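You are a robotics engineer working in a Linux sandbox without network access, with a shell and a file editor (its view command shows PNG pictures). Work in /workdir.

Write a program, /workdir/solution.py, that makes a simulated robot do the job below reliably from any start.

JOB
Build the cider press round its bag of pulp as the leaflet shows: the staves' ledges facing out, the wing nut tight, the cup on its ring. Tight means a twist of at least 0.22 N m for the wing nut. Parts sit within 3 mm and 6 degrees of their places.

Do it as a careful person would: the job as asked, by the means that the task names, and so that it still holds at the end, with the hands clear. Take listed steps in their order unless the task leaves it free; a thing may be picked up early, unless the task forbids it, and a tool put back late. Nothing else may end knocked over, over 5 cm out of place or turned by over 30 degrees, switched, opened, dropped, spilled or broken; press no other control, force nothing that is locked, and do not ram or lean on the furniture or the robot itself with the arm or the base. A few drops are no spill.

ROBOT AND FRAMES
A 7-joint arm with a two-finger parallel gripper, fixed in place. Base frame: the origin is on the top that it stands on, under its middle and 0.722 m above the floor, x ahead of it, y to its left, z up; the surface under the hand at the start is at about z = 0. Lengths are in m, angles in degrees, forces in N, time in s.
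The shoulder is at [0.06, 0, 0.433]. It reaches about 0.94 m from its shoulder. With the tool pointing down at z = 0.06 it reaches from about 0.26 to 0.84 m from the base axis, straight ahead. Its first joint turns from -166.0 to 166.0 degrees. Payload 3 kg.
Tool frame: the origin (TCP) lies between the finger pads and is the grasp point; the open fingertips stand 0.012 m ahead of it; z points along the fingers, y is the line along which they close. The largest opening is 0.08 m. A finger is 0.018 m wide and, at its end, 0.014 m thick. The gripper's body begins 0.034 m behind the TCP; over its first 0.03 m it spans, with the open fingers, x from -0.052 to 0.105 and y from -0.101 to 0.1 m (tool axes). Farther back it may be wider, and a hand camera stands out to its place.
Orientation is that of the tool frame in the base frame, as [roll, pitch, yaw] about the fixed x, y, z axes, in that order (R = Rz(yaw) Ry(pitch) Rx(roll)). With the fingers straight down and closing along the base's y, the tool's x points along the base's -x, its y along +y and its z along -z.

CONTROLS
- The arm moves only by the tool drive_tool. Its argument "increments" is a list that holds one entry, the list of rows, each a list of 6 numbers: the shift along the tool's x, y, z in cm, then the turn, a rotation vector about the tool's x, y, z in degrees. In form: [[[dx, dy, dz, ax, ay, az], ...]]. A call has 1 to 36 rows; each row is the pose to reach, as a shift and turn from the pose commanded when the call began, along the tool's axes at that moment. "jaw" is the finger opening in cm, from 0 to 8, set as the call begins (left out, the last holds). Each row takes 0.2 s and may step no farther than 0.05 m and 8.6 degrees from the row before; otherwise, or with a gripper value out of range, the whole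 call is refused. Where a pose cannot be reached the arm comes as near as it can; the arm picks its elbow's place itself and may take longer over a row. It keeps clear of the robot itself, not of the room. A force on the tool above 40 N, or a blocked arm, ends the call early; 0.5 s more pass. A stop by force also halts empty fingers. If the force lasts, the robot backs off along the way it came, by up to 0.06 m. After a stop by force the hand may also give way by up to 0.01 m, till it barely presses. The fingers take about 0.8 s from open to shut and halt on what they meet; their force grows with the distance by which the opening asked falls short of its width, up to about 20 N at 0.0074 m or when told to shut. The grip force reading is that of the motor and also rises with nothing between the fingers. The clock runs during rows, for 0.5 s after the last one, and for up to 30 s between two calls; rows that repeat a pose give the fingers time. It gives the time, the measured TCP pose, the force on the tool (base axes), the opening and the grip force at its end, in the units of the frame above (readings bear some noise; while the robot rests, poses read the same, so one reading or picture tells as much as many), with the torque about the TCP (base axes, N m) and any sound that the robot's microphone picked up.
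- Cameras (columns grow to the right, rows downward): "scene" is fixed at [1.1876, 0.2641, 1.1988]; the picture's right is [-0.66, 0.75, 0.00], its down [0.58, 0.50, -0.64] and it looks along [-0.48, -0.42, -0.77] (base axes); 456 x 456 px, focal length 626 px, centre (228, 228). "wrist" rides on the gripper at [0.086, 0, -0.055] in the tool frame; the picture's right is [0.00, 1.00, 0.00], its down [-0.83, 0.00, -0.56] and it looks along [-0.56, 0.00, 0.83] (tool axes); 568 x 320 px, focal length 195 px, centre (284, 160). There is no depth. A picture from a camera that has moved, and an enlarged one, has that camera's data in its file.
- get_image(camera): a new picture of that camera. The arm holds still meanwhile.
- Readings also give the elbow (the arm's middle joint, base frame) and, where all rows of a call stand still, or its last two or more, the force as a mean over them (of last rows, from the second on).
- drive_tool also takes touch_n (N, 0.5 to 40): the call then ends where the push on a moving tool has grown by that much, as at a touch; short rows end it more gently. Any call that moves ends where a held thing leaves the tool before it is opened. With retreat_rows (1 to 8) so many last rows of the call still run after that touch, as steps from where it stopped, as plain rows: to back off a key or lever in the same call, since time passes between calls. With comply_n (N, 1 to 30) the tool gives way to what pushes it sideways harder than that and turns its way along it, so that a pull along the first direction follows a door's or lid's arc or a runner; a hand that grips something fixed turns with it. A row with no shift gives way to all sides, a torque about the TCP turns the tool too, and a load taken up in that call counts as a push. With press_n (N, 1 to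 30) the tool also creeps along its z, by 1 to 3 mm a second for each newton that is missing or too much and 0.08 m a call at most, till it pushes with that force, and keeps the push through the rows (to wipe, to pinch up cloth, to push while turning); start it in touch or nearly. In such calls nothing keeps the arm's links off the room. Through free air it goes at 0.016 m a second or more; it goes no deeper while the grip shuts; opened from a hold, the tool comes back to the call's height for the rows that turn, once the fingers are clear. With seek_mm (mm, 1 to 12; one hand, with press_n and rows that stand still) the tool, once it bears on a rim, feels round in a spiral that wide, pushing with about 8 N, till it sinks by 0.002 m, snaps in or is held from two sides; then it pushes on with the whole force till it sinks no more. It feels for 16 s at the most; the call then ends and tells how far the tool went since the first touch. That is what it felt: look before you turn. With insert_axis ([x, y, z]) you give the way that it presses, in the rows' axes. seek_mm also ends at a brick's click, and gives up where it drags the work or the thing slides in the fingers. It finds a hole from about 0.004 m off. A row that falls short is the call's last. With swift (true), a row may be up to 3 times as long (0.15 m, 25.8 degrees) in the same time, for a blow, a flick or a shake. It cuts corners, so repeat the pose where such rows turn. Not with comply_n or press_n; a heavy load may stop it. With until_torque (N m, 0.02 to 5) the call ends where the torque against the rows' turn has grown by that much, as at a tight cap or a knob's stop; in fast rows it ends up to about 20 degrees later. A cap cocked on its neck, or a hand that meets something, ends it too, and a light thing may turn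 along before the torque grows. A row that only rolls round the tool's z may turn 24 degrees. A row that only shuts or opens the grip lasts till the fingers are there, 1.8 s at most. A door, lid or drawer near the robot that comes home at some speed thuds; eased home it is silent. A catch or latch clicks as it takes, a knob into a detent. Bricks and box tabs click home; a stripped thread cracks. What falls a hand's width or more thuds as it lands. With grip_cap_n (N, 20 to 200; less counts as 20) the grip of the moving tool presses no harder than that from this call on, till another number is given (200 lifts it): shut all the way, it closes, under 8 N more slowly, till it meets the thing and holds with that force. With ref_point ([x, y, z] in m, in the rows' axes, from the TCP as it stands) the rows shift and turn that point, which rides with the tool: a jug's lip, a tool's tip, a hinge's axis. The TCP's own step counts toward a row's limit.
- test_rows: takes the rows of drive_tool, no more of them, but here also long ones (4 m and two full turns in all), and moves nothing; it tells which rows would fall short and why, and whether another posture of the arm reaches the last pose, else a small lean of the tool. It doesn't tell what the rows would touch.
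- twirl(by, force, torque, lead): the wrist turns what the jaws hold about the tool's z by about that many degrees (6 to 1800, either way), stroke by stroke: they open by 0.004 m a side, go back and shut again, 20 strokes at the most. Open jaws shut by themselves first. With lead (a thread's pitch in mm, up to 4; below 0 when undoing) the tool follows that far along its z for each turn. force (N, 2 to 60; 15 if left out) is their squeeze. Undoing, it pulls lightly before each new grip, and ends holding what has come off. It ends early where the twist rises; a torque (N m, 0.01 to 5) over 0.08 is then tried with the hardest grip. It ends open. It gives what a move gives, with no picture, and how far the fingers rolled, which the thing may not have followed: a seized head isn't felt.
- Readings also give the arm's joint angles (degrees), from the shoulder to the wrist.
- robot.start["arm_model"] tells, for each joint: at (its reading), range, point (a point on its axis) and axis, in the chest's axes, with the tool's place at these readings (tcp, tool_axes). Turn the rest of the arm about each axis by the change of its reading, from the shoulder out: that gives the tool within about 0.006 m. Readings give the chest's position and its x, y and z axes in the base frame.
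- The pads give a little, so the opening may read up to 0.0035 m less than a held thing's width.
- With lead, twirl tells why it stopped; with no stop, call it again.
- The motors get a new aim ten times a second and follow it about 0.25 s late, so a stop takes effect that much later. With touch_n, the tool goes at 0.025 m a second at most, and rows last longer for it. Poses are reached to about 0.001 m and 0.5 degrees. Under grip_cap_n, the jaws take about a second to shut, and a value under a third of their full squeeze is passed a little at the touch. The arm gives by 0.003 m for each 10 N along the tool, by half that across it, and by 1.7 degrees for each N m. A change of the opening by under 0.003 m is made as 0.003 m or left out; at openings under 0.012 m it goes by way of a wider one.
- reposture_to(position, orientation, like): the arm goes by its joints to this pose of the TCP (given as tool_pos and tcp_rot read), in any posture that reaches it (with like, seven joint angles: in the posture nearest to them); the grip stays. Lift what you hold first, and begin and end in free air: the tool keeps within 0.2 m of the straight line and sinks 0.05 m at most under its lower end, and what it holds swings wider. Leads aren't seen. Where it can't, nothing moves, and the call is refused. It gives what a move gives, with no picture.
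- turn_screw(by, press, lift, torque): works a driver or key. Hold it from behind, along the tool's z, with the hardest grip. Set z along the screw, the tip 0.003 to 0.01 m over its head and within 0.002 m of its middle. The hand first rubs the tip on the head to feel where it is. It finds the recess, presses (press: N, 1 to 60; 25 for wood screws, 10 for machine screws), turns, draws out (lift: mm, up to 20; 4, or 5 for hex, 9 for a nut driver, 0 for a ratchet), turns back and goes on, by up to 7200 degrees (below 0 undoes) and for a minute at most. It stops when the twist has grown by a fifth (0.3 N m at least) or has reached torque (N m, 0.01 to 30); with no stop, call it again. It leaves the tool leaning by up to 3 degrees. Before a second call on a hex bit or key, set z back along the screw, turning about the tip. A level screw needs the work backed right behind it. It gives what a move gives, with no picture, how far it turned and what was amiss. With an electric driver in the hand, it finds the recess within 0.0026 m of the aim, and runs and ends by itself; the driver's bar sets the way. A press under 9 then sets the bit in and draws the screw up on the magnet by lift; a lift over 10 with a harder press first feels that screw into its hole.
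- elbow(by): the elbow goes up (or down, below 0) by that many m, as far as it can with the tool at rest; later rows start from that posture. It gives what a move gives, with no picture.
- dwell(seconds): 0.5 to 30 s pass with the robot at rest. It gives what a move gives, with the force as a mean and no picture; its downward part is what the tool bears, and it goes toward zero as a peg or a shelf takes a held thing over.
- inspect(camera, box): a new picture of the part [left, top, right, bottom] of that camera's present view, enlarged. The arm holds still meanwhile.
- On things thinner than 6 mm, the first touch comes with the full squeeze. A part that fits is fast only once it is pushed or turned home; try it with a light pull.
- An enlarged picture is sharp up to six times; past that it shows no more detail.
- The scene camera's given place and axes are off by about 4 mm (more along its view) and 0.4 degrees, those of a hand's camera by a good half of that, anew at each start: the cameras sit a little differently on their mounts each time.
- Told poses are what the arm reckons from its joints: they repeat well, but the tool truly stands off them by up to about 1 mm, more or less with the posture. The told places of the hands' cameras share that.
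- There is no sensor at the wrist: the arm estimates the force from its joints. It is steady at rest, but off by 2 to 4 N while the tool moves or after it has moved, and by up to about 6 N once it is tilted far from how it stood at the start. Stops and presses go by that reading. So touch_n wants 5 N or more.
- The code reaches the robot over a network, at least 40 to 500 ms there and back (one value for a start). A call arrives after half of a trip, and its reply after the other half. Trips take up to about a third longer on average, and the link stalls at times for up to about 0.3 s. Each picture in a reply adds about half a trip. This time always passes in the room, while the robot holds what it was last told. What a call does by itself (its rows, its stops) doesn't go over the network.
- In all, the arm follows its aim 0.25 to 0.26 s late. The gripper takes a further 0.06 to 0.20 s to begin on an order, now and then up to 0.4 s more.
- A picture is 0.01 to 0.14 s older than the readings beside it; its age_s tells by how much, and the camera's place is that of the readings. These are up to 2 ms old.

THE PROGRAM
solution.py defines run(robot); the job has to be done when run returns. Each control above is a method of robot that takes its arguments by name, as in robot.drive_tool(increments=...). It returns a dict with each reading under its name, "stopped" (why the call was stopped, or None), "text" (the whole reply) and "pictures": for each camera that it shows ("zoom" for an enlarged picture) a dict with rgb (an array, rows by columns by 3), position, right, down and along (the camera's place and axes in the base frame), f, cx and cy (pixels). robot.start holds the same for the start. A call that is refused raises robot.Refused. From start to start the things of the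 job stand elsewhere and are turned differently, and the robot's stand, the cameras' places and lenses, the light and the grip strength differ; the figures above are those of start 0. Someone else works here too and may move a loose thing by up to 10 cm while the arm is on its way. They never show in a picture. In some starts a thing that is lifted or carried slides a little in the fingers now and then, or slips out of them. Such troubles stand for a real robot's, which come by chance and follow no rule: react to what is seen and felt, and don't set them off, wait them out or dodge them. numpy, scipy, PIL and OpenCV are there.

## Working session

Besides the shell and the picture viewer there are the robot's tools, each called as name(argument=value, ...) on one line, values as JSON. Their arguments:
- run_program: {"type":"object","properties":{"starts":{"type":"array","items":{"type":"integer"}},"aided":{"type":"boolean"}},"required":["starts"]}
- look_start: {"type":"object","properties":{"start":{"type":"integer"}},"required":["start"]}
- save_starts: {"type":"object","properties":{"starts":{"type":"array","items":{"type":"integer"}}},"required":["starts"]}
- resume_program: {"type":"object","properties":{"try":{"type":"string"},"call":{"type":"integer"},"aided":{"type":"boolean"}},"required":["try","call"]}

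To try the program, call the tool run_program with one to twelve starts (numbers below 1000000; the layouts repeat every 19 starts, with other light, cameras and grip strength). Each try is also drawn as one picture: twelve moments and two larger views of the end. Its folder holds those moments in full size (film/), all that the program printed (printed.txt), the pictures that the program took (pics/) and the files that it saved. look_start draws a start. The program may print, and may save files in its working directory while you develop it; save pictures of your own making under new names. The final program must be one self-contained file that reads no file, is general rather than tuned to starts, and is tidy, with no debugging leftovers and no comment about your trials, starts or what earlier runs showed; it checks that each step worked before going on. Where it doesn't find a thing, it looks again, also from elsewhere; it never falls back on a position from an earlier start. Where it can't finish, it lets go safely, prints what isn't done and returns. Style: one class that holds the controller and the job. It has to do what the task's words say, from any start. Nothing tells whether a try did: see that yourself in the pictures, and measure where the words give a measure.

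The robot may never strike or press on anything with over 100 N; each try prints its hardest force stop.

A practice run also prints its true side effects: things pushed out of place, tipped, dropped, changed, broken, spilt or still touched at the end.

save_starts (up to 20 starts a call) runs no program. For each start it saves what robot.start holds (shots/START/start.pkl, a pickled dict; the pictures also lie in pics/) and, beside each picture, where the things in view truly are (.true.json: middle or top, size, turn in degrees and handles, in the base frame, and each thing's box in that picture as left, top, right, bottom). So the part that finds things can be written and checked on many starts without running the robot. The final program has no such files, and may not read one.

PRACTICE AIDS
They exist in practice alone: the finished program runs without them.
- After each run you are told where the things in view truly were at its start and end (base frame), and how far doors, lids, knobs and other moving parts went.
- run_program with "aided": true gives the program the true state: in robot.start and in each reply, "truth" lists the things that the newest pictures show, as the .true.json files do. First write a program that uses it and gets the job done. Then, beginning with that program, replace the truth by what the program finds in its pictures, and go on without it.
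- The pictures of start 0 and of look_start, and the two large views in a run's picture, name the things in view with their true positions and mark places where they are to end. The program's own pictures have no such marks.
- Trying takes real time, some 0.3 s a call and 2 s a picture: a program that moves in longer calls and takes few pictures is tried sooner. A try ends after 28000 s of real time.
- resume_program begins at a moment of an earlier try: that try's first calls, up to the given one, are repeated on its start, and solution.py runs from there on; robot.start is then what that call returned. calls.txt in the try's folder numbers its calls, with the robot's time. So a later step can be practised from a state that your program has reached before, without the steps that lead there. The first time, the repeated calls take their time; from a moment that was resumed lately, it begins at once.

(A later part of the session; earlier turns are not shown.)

View /workdir/pics/views.png

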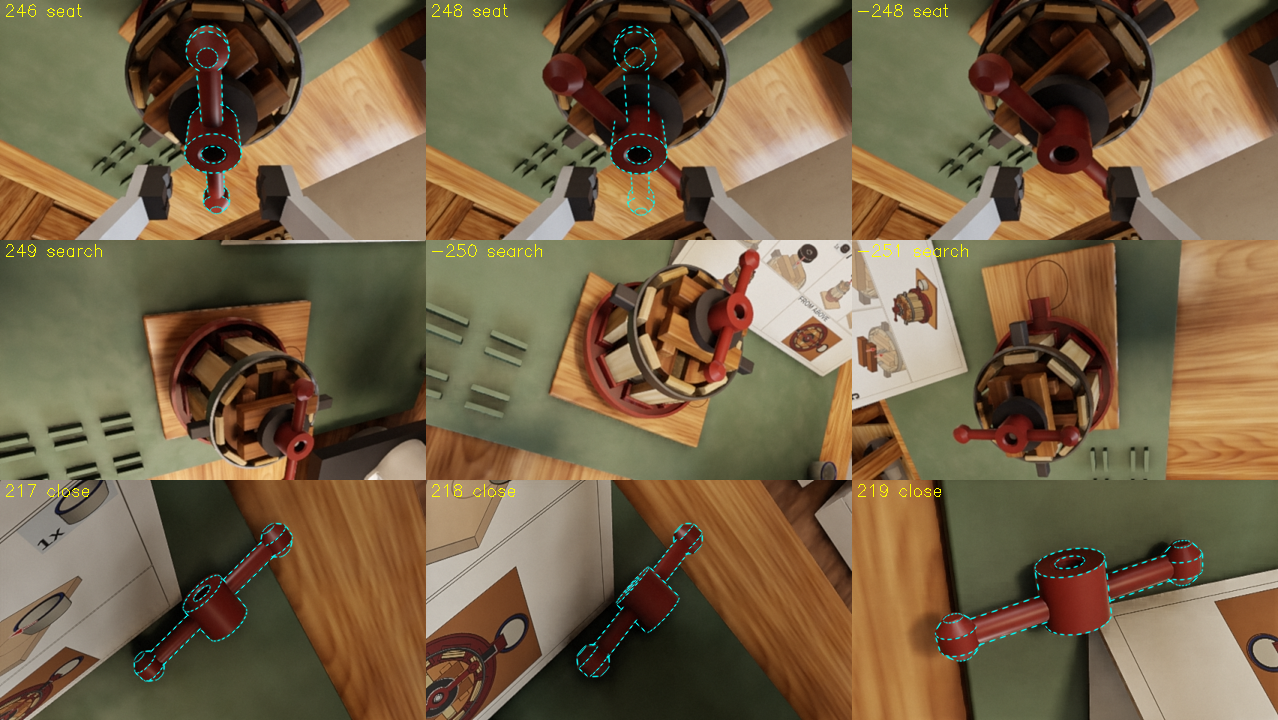

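```bash
cd /workdir; export OMP_NUM_THREADS=1 OPENBLAS_NUM_THREADS=1; cat > /tmp/h.py <<'E'
import sys; sys.path.insert(0,'/workdir/dev')
from t_state import *
job=getjob('028_start67',15); th=job.candidates('wing nut',None)[0]
cv2.imwrite('/workdir/pics/sk.png',sketch(job,th,1200,.3))
for job.caution in (1,.6,.3):
    why(job,th); cl=job.clutter(th)
    P=[(g,job.served(th.name,site(th.pose),g,cl)) for g in grips_for(th.name)]
    print([((g.pose[:3,3]*1e3).round().tolist(),round(angle((th.pose@g.pose)[:3,2],-Z)),round(g.cost,1),round(p.cost,1)) for g,p in P if p][:12])
    print('spot',job.free_spot(th,cl),'tip',job.plan_tip(th,cl) is not None)
shape=th.shape
for lean,axis in product(range(10,70,5),(Y,X)):
    rests = [resting(shape, turn(axis, lean + more)) for more in (-5, 0, 7)]
    print(lean,axis,np.diff([carry(rest, shape.skin.mean(0))[2] for rest in rests]).min()>0,end='; ')
E
python3 /tmp/h.py
```

```text
wing nut [427. 149.  24.][90.  -0.  84.3] ik,hand,served: {(True, True, True): 5, (True, False, False): 5}
   hand 8.5 tilt 20 w 30 [ 0.  7. -2.] 43 True
   hand 8.5 tilt 20 w 30 [ 0.  7. -2.] 40 True
   hand 8.4 tilt 0 w 30 [0.  7.  0.5] 45 True
   hand 7.0 tilt 10 w 30 [0.  0.  0.5] 65 True
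[([0.0, 0.0, 0.0], 10, 7.3, 2.1), ([0.0, 0.0, 0.0], 0, 7.6, 1.6), ([0.0, 7.0, -2.0], 20, 8.6, 2.0), ([0.0, 7.0, -2.0], 20, 8.6, 1.9), ([0.0, 7.0, 0.0], 0, 9.5, 1.5)]
spot [0.02 0.51 0.  ] tip False
wing nut [427. 149.  24.][90.  -0.  84.3] ik,hand,served: {(True, True, True): 5, (True, False, False): 5}
   hand 8.5 tilt 20 w 30 [ 0.  7. -2.] 43 True
   hand 8.5 tilt 20 w 30 [ 0.  7. -2.] 40 True
   hand 8.4 tilt 0 w 30 [0.  7.  0.5] 45 True
   hand 7.0 tilt 10 w 30 [0.  0.  0.5] 65 True
[([0.0, 0.0, 0.0], 10, 7.3, 2.1), ([0.0, 0.0, 0.0], 0, 7.6, 1.6), ([0.0, 7.0, -2.0], 20, 8.6, 2.0), ([0.0, 7.0, -2.0], 20, 8.6, 1.9), ([0.0, 7.0, 0.0], 0, 9.5, 1.5)]
spot [0.   0.53 0.  ] tip False
wing nut [427. 149.  24.][90.  -0.  84.3] ik,hand,served: {(True, True, True): 5, (True, False, False): 5}
   hand 8.5 tilt 20 w 30 [ 0.  7. -2.] 43 True
   hand 8.5 tilt 20 w 30 [ 0.  7. -2.] 40 True
   hand 8.4 tilt 0 w 30 [0.  7.  0.5] 45 True
   hand 7.0 tilt 10 w 30 [0.  0.  0.5] 65 True
[([0.0, 0.0, 0.0], 10, 7.3, 2.1), ([0.0, 0.0, 0.0], 0, 7.6, 1.6), ([0.0, 7.0, -2.0], 20, 8.6, 2.0), ([0.0, 7.0, -2.0], 20, 8.6, 1.9), ([0.0, 7.0, 0.0], 0, 9.5, 1.5)]
spot [0.   0.49 0.  ] tip False
10 [0. 1. 0.] True; 10 [1. 0. 0.] True; 15 [0. 1. 0.] True; 15 [1. 0. 0.] True; 20 [0. 1. 0.] True; 20 [1. 0. 0.] True; 25 [0. 1. 0.] True; 25 [1. 0. 0.] True; 30 [0. 1. 0.] True; 30 [1. 0. 0.] True; 35 [0. 1. 0.] True; 35 [1. 0. 0.] True; 40 [0. 1. 0.] True; 40 [1. 0. 0.] True; 45 [0. 1. 0.] True; 45 [1. 0. 0.] False; 50 [0. 1. 0.] True; 50 [1. 0. 0.] False; 55 [0. 1. 0.] True; 55 [1. 0. 0.] False; 60 [0. 1. 0.] True; 60 [1. 0. 0.] False; 65 [0. 1. 0.] True; 65 [1. 0. 0.] False; 
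```

View /workdir/pics/sk.png

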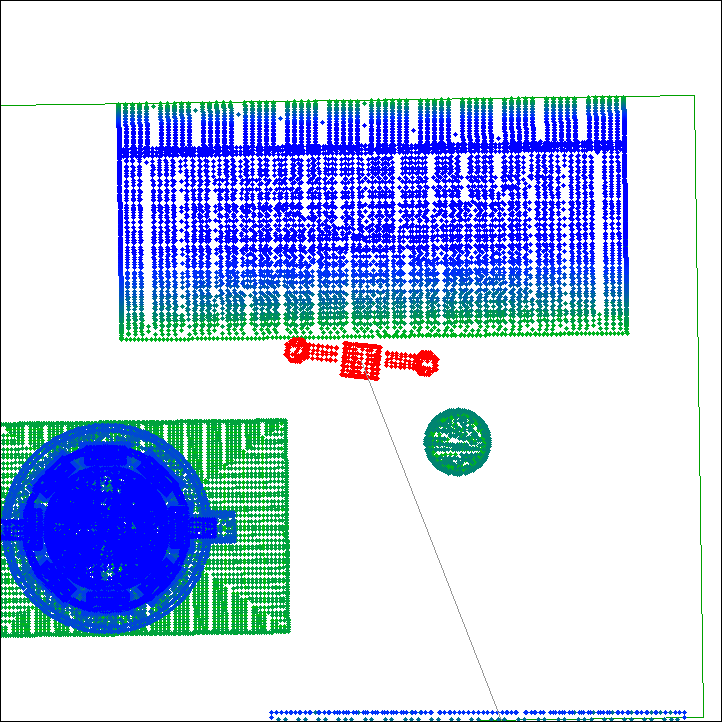

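```bash
cd /workdir; export OMP_NUM_THREADS=1 OPENBLAS_NUM_THREADS=1; L=runs/028_start66/log.txt; n=$(grep -n "did not come down" $L | head -1 | cut -d: -f1); tail -n +$((n-8)) $L | grep -v -E "swing off|likeness|^block|^wing" | awk '/\[view/{printf " %s",$2; next}{printf "\n%s",substr($0,1,200)}' | head -44; echo; grep -E "^==|Stopped" $L | tail -18 | cut -c1-150
```

```text
    round block [ 0.38 -0.23  0.01] [0.0003, 0.33] 0.87 51.73
  confirm block [ 391.5 -242.3    9. ][ 0.   0.  45.6] moved [0.0035, 1.16] support 0.48 21.59 158]
  confirm block [ 390.9 -242.6    9. ][ 0.  0. 46.] moved [0.0008, 0.46] support 0.61 78.66 159]
  feel None short [-0.51 -0.65  0.37] force [-1.9  0.8  1.6]
Setback: the fingers did not come down on a block as they should.
    round block [ 0.38 -0.23  0.01] [0.0006, 0.11] 0.85 89.76
  search block 4 [['[ 398.1 -242.3   12.3][  13.7   -1.2 -133.9]', 0.44], ['[ 441.  -113.6   34.3][  27.1  -19.2 -125.2]', 0.38], ['[ 344.6 -124.7   25.2][   4.9    0.8 -131. ]', 0.37]] 160] 161] 162] 163]
  close look block 4 [['[ 441.  -113.6   34.3][  27.1  -19.2 -125.2]', 0.38], ['[ 344.6 -124.7   25.2][   4.9    0.8 -131. ]', 0.37], ['[ 369.3 -296.6   19. ][ -19.7    0.2 -133.7]', 0.61], ['[ 393.7  164] 165] 166] 167]
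  close look block 4 [['[ 344.6 -124.7   25.2][   4.9    0.8 -131. ]', 0.37], ['[ 369.3 -296.6   19. ][ -19.7    0.2 -133.7]', 0.61], ['[ 393.7 -240.4    9. ][ 0.   0.  44.1]', 0.46], ['[ 399.9 -232.5 168] 169] 170] 171]
  close look block 4 [['[ 369.3 -296.6   19. ][ -19.7    0.2 -133.7]', 0.61], ['[ 393.7 -240.4    9. ][ 0.   0.  44.1]', 0.46], ['[ 399.9 -232.5   33.6][  17.5   -1.8 -135. ]', 0.35], ['[436.8 -68.5   172] 173] 174] 175]
== 871 block DRAG [ 381.6 -225.9    9. ][ 0.   0.  44.1] to [ 355.7 -210.9   41. ][180.    0.  110.1] 0.05 [-38.  37.  -3. 146. -31.  -4.  36.] 1.0
    round block [ 0.37 -0.3   0.02] [0.0001, 0.0451] 0.12 33.9
  confirm block [ 380.4 -226.9    9. ][ 0.   0.  43.9] moved [0.0015, 0.22] support 0.84 43.04 176]
Setback: a part was not where it had been.
    round wing nut [ 0.18 -0.38  0.01] [0.0017, 0.19] 0.84 78.11
    round block [ 0.38 -0.23  0.01] [0.0009, 0.36] 0.88 143.19
  search block 4 [['[ 393.4 -241.5    9. ][   0.     0.  -133.8]', 0.49], ['[ 366.8 -296.5    9. ][   0.     0.  -133.7]', 0.36]] 177] 178] 179] 180]
  close look block 4 [['[ 366.8 -296.5    9. ][   0.     0.  -133.7]', 0.36], ['[ 393.8 -240.4    9. ][   0.     0.  -135.3]', 0.41]] 181] 182] 183] 184]
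  close look block 4 [['[ 393.8 -240.4    9. ][   0.     0.  -135.3]', 0.41], ['[ 371.4 -293.2    9. ][   0.     0.  -133.8]', 0.48], ['[ 400.  -256.    30.9][ -39.4    0.4 -133.7]', 0.37], ['[ 403.9  185] 186] 187] 188]
    round wing nut [ 0.18 -0.38  0.01] [0.0013, 0.16] 0.86 82.55
    round block [ 0.38 -0.23  0.01] [0.0005, 0.2] 0.84 51.8
  search block 4 [['[ 468.1 -475.1    0. ][ 0.   0.  45.7]', 0.73]] 189] 190] 191] 192]
== 980 block DRAG [ 380.8 -226.6    9. ][ 0.   0.  44.1] to [ 354.8 -211.6   41. ][180.    0.  110.1] 0.05 [-38.  37.  -3. 146. -31.  -4.  36.] 1.0
  confirm block [ 380.5 -227.2    9. ][ 0.   0.  44.1] moved [0.0006, 0.0139] support 0.86 37.03 193]
  confirm block [ 380.2 -226.9    9. ][ 0.   0.  44.2] moved [0.0005, 0.11] support 0.92 102.25 194]
  feel stopped in row 13: TOUCH short [-0.46 -0.24  5.  ] force [-1.  -0.4  2.2]
  dragged None [ 0.  -2.   8.2]
  confirm block [ 355.2 -212.8    9. ][ 0.   0.  20.8] moved [0.0012, 0.55] support 0.86 37.06 195]
== 1006 block seat [ 355.2 -212.8    9. ][ 0.   0.  20.8] grip [-34.   0.  18.][180. -20.   0.] [ -96.   54.   27.  135. -136.    2. -144.] [ 90.  42. -78. 149.  41.  48. -72.] 1.0 cpu 143
  confirm block [ 355.9 -212.1    9. ][ 0.   0.  20.9] moved [0.001, 0.11] support 0.84 33.96 196]
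  confirm block [ 355.9 -212.2    9. ][ 0.   0.  20.9] moved [0.0001, 0.0011] support 0.9 67.57 197]
  feel None short [-0.72 -0.96  0.1 ] force [-1.5  0.2  2.9]
  gripped 0.0193 0.02 37.5 [-1.8 -0.1  2.5]
  held block change [  0.16  -0.21   0.11   2.48  -0.85 -10.08] support [0.79, 0.83] 27.2 0.0193 198]
  drop seat caution 1.0 room 0.0042 [ 90.  43. -78. 149.  42.  48. -72.]
  held block change [-0.1   0.19  0.03  0.44  1.14 -1.21] support [0.81, 0.83] 27.2 0.0193 199]
  stand moved [ 1.26  0.27  0.35 -0.28  0.67 -0.8 ] support 0.81 52.99 200]
  held block change [ 0.05 -0.09 -0.   -1.3  -1.16  4.55] support [0.8, 0.81] 27.2 0.0193 201]
  stand moved [ 0.05 -0.94  0.17  0.01 -0.06 -3.2 ] support 0.68 50.34 202]
  line up [-0.1   1.42  0.31] [-0.36 -0.36 -0.27]
  held block change [ 0.   -0.    0.02  0.38  0.75 -1.87] support [0.79, 0.81] 27.2 0.0193 203]
  stand moved [-0.2   0.12 -0.29 -0.13 -0.01  0.26] support 0.81 50.31 204]
  line up [ 0.19 -0.6  -0.11] [ 0.26  0.06 -0.19]

== 1006 block seat [ 355.2 -212.8    9. ][ 0.   0.  20.8] grip [-34.   0.  18.][180. -20.   0.] [ -96.   54.   27.  135. -136.    2. -144.] [ 90.  42.
== 1059 block DRAG [ 468.1 -475.1    0. ][ 0.   0.  45.7] to [ 491.3 -504.5   36.5][-176.9   30.5  -56.4] 0.04 [ -54.   70.    6.   63.    0.   77. -1
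== 1163 block DRAG [ 442.7 -503.8   38.6][   6.1   13.6 -134.6] to [ 430.1 -567.    78.9][-176.5   23.8  -55.8] 0.08 [ -43.   58.   -7.   79.   14.   
== 1285 block DRAG [ 494.1 -445.4   37. ][  -3.5    0.4 -133.7] to [ 519.3 -460.5   71.9][180.   30.  -19.7] 0.05 [ -29.   65.  -23.   72.   21.   78.
== 1409 block DRAG [ 461.5 -472.1   26.7][ 3.  -2.2 45.4] to [ 543.1 -448.2   64.5][-175.1   32.3  -58.2] 0.04 [ -58.   66.   13.   68.   -2.   77. -1
== 1538 block DRAG [ 564.6 -372.9   54.4][ -12.3    3.1 -134.8] to [ 660.7 -317.9   91.4][-165.6   30.4  -35.8] 0.0 [ -58.   66.   27.   70.  -12.   7
== 1641 block DRAG [ 440.  -503.2   60.6][ 2.  -4.7 45. ] to [ 483.1 -504.6   95.5][180.  30.  -9.] 0.05 [ -33.   65.  -29.   71.   22.   80. -198.] 1
== 1679 block DRAG [ 439.4 -504.4   61.3][ 1.6 -4.9 45.4] to [ 482.4 -505.9   96.2][180.   30.   -8.6] 0.05 [ -33.   65.  -28.   71.   22.   80. -198.
== 1702 block DRAG [ 436.3 -507.9   62.8][ 1.6 -4.8 44.9] to [ 412.7 -571.1  103.5][-171.7   28.1  -44.1] 0.08 [ -44.   59.  -10.   74.   14.   77. -1
== 1722 block DRAG [ 436.4 -507.8   62.8][ 1.7 -4.6 45. ] to [ 353.3 -631.   103.1][174.3  24.7 -41.8] 0.08 [ -47.   57.  -10.   79.   -3.   68. -192.
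== 1741 block DRAG [ 435.7 -508.6   63.1][ 1.6 -4.9 44.9] to [ 478.7 -510.    97.9][180.   30.   -9.1] 0.05 [ -34.   65.  -28.   70.   21.   80. -198.
== 1763 block DRAG [ 437.6 -507.2   63.6][ 1.4 -4.9 44.9] to [ 368.8 -615.9  102.1][177.   27.2 -45.4] 0.04 [ -50.   58.   -3.   76.   -3.   73. -186.
== 1783 block DRAG [ 436.3 -508.2   62.7][ 1.4 -5.  44.9] to [ 425.  -577.2  103.1][-172.6   24.9  -57.1] 0.08 [ -50.   57.   -3.   77.   13.   71. -1
== 1891 block DRAG [ 434.6 -504.8   54.5][ -27.1    1.1 -134.1] to [ 411.8 -580.    92.8][-178.4   29.8  -57.6] 0.04 [ -43.   61.  -11.   72.   15.   
== 1999 block DRAG [ 477.1 -462.9   35.9][ 3.1 -0.5 46.2] to [ 537.  -452.    83.5][-151.7   28.6  -38.4] 0.04 [ -65.   67.   21.   69.    3.   79. -1
== 2126 block DRAG [ 476.7 -464.    39. ][ 3.1 -0.2 46.2] to [ 522.8 -457.7   82.9][-160.7   30.9  -31.6] 0.04 [ -63.   68.   23.   66.  -11.   84. -1
== 2258 block DRAG [ 471.  -471.3   48.8][ 3.9 -1.6 46.1] to [ 496.6 -486.    83.7][180.   30.  -67.9] 0.05 [ -63.   64.   21.   72.  -21.   79. -174.
Stopped: there is no way to bring a block to its place.
```

```bash
cd /workdir; L=runs/028_start72/log.txt; grep -E "^==|STOP|Setback|Stopped|search|dragged" $L | cut -c1-190 | tail -26
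```

```text
Setback: the stave slipped out of the fingers.
  search stave 4 [['[300.8 541.    9. ][  0.    0.  140.2]', 0.73]]
== 288 stave seat [300.8 541.    9. ][  0.    0.  140.2] grip [ 1.5  0.  90. ][180.   0.   0.] [ 77.  41. -10. 114.  15.  26.  96.] [  9.  21.  46. 149. -45.  21.  96.] 1.0 cpu 34
  STOP 310.5 stopped in row 9: the held thing left the tool; the commanded pose is now the measured one 0.0 [-2.   2.7  1.3]
Setback: the stave slipped out of the fingers.
  search stave 4 [['[305.5 496.4  19.7][ 90.1  87.2 -86.2]', 0.54], ['[212.6 397.6 217.5][-100.7   34.4 -104.9]', 0.31]]
== 365 stave seat [444.3 398.6   9. ][ 0.   0.  50.1] grip [ 1.5  0.  97. ][180.   0.   0.] [  48.   36.   -2.  123.    3.   21. -186.] [  5.  21.  50. 150. -45.  23.  96.] 1.0 cpu 63
== 416 stave stage [249.7 806.3   9. ][  0.   0. -22.] grip [ -2.4   0.  101. ][180. -20.  90.] [  79.   72.   -2.   57.   -2.   31. -168.] [ 91.  37.  -1. 118.   1.  45.   0.] 1.0 cpu 69
  STOP 443.0 stopped in row 5: the held thing left the tool; the commanded pose is now the measured one 0.0 [-1.8  0.7  2.3]
Setback: the stave slipped out of the fingers.
  search stave 3 [['[224.5 838.3   6.5][-103.1  -90.     0. ]', 0.78], ['[314.1 945.1  17. ][ 86.1 -28.5  90.5]', 0.4], ['[332.5 825.3  16.6][ 89.9  -7.1 -90.6]', 0.36]]
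== 476 stave stage [385.2 729.8   9. ][ 0.   0.  97.5] grip [-2.  0. 90.][-180.   10. -180.] [ 63.  71.   3.  57.   4.  44. -36.] [ 98.  36.  -2. 133.   0.   1.   6.] 1.0 cpu 86
== 512 stave seat [ 10.2 527.9   0. ][ 0.   0.  90.3] grip [ 9.5  0.  70. ][180.  20.   0.] [  90.   45.    5.  109.   -3.   47. -174.] [  11.   23.   32.  146.   27.   18. -120.] 1.0 cpu 87
== 561 stave stage [127.2 722.5   6.5][-166.3   90.     0. ] grip [-11.5   0.   48. ][180. -60.   0.] [109.  87. -31.  45.   5.  64. 114.] [71. 65. 12. 84. 32. 78. 30.] 1.0 cpu 91
== 605 stave seat [ 11.5 546.9   0. ][   0.     0.  -150.3] grip [11.5  0.  72. ][180.  10.   0.] [107.  40. -10. 125. -15.  12.  84.] [  57.   28.   -2.  125.    5.   36. -174.] 1.0 cpu 93
== 656 stave DRAG [307.6 496.1  23.1][-89.8  57.   93.7] to [262.7 494.6  50.6][180.   10.   93.4] 0.05 [  61.   43.    8.  119.  -21.   29. -186.] 1.0
Setback: the fingers did not come down on a stave as they should.
  search stave 4 [['[307.2 492.8  15.5][177.7  90.    0. ]', 0.85]]
== 697 stave DRAG [307.5 492.6  15.5][177.8  90.    0. ] to [352.6 490.6  36.7][180.  -40.  -87.8] 0.05 [ 87.  58. -14.  93.   2.  69. -18.] 1.0
  dragged None [-5.1 -2.6 14. ]
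== 724 stave DRAG [426.6 489.7  15.5][177.9  90.    0. ] to [411.7 487.8  36.7][180.  -40.  -87.9] 0.05 [ 76.  63. -14.  81.  -5.  73. -24.] 1.0
  dragged None [-6.1  1.3 13. ]
== 745 stave stage [486.6 487.3  15.5][178.4  90.    0. ] grip [-9.5  0.  70. ][-0. 80. -0.] [  49.   54.    4.  102.    9.   31. -138.] [ 91.  49.   0. 124.  -1.  -3.   0.] 1.0 cpu 110
== 789 stave stage [ 52.7 474.3   6.5][-91.5  90.    0. ] grip [-9.5  0.  70. ][180. -60.   0.] [  91.   58.    0.   93.   -1.   59. -180.] [65. 60. 16. 91. 28. 77. 30.] 1.0 cpu 113
== 832 stave seat [ 30.5 526.7   0. ][   0.     0.  -149.9] grip [11.5  0.  72. ][180.  10.   0.] [106.  39. -11. 129. -17.   9.  84.] [102.  26. -31. 140.  10.  23. 108.] 1.0 cpu 116
Stopped: there is no way to bring a stave to its place.
```

```bash
cd /workdir; export OMP_NUM_THREADS=1 OPENBLAS_NUM_THREADS=1; L=runs/028_start66/log.txt; grep -E "^(mat|block|stand)" $L | head -4 | cut -c1-250;  n=$(grep -n "^== 1059" $L | head -1 | cut -d: -f1); tail -n +$n $L | grep -v -E "swing off|likeness|^block|^wing" | awk '/\[view/{printf " %s",$2; next}{printf "\n%s",substr($0,1,170)}' | head -14;  python3 dev/t_views.py 028_start66 3 0.75 159 164 165 189 190 191 212 213 214; python3 - <<'E'
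import sys; sys.path.insert(0,'/workdir/dev')
from t_state import *
job=getjob('028_start66',1)
for t in job.loose(): 
    if t.name!='stave': print(t.name,show(t.pose))
E
```

```text
mat [ 0.45 -0.11  0.  ] 46.35 [0.77, 3736.38] [ 0.002   0.0002  0.0036 -0.0001 -0.0038 -0.0039]
stand [0.78] []
block [0.9, 0.65] []
stand [394.  -26.3   9.4][  -0.    -0.1 -133.7] [0.86, 1841.09] [ 0.0015  0.0003  0.0032  0.0001 -0.0032 -0.0035]

== 1059 block DRAG [ 468.1 -475.1    0. ][ 0.   0.  45.7] to [ 491.3 -504.5   36.5][-176.9   30.5  -56.4] 0.04 [ -54.   70.    6.   63.    0.   77. -174.] 0.3
  confirm block [ 470.4 -479.6    0. ][ 0.   0.  46.1] moved [0.0051, 0.45] support 0.57 50.79 211]
Setback: a part was not where it had been.
  search block 4 [['[ 400.7 -541.6    3.3][ -11.4    1.8 -134.5]', 0.63], ['[ 491.7 -456.5    9.8][-1.1 -3.3 45. ]', 0.58]] 212] 213] 214] 215]
  close look block 4 [['[ 491.7 -456.5    9.8][-1.1 -3.3 45. ]', 0.58], ['[ 454.7 -497.7   26.5][ -34.9    5.9 -137.1]', 0.59], ['[ 385.8 -581.2    9.3][-10.3   0.   45.1 216] 217] 218] 219]
  close look block 4 [['[ 454.7 -497.7   26.5][ -34.9    5.9 -137.1]', 0.59], ['[ 385.8 -581.2    9.3][-10.3   0.   45.1]', 0.54], ['[ 316.1 -606.6   54.5][-16.1  14.2  4 220] 221] 222] 223]
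== 1163 block DRAG [ 442.7 -503.8   38.6][   6.1   13.6 -134.6] to [ 430.1 -567.    78.9][-176.5   23.8  -55.8] 0.08 [ -43.   58.   -7.   79.   14.   67. -180.] 0.6
  confirm block [ 445.6 -504.7   38.8][   6.3   13.5 -146.8] moved [0.003, 12.3] support 0.1 51.95 224]
Setback: a part was not where it had been.
  search block 4 [['[ 403.7 -540.7    4.5][ 9.4 -3.8 44.8]', 0.63], ['[ 446.1 -501.3   40.2][   6.3   13.4 -134.9]', 0.57], ['[ 495.5 -453.3   12.4][   0.9    3.4 -134.9] 225] 226] 227] 228]
  close look block 4 [['[ 446.1 -501.3   40.2][   6.3   13.4 -134.9]', 0.57], ['[ 495.5 -453.3   12.4][   0.9    3.4 -134.9]', 0.57], ['[ 376.5 -570.5    9.6][ -21.8    1 229] 230] 231] 232]
  close look block 4 [['[ 495.5 -453.3   12.4][   0.9    3.4 -134.9]', 0.57], ['[ 376.5 -570.5    9.6][ -21.8    1.4 -134.9]', 0.54], ['[ 370.9 -558.3   36.4][ -40.4    1 233] 234] 235] 236]
  close look block 4 [['[ 376.5 -570.5    9.6][ -21.8    1.4 -134.9]', 0.54], ['[ 370.9 -558.3   36.4][ -40.4    1.6 -134.5]', 0.49], ['[ 412.7 -540.9   25.5][35.5  3.9 4 237] 238] 239] 240]
hoop [696.  121.5   9. ][   0.     0.  -157.9]
half plate [ 141.5 -160.4    9. ][   0.     0.  -133.8]
half plate [284.3 120.8   6.3][-7.9 -5.8 14.4]
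wing nut [ 182.7 -377.9    9. ][ 0.   0.  55.4]
cup [  93.  -312.8    9. ][ 0.   0.  47.1]
disc [  38.3 -362.7    9. ][ 0.   0.  46.2]
block [ 381.6 -226.3    9. ][ 0.   0.  44.2]
block [ 394.9 -241.7    9. ][ 0.   0.  44.4]
```

View /workdir/pics/views.png

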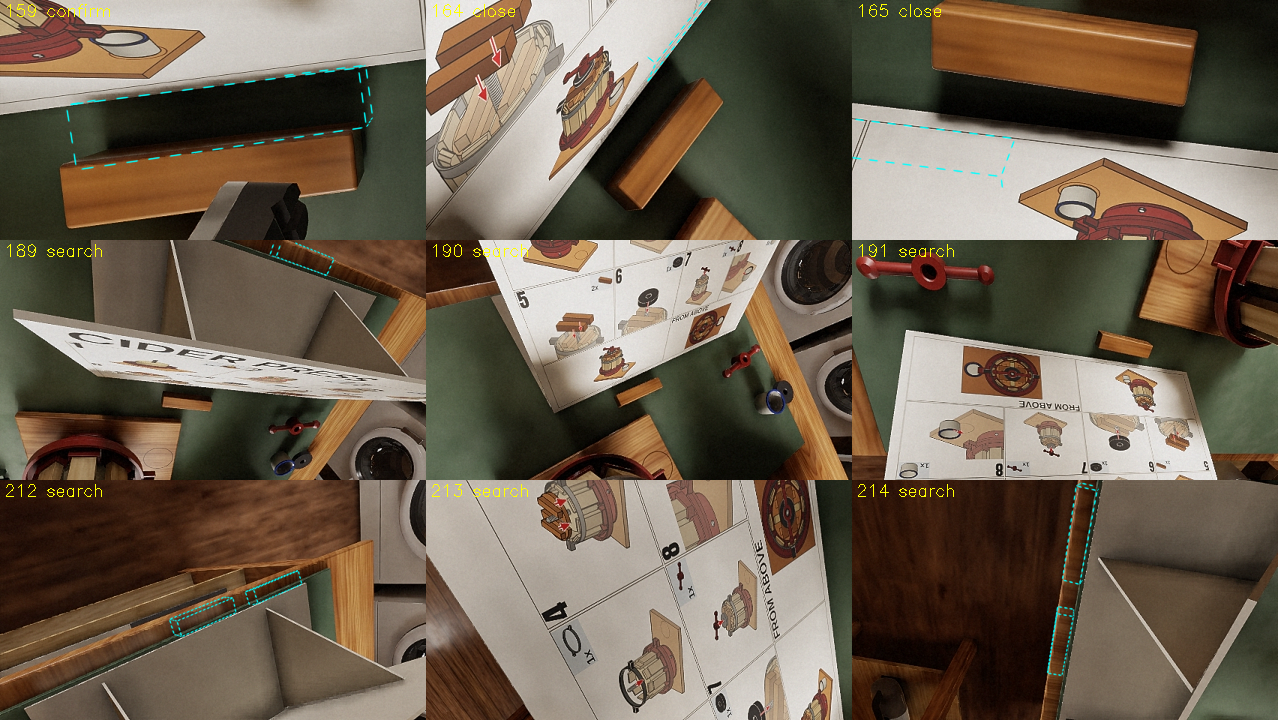

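```bash
cd /workdir && ls && wc -l dev/p*.py
```

```text
data
dev
pics
runs
shots
solution.py
start0
tools
   202 dev/p1_geom.py
    69 dev/p2_arm.py
   188 dev/p3_vision.py
   109 dev/p4_shapes.py
   151 dev/p4b_grips.py
   342 dev/p5_find.py
   293 dev/p6_control.py
   252 dev/p7_plan.py
   574 dev/p8_job.py
  2180 total
```

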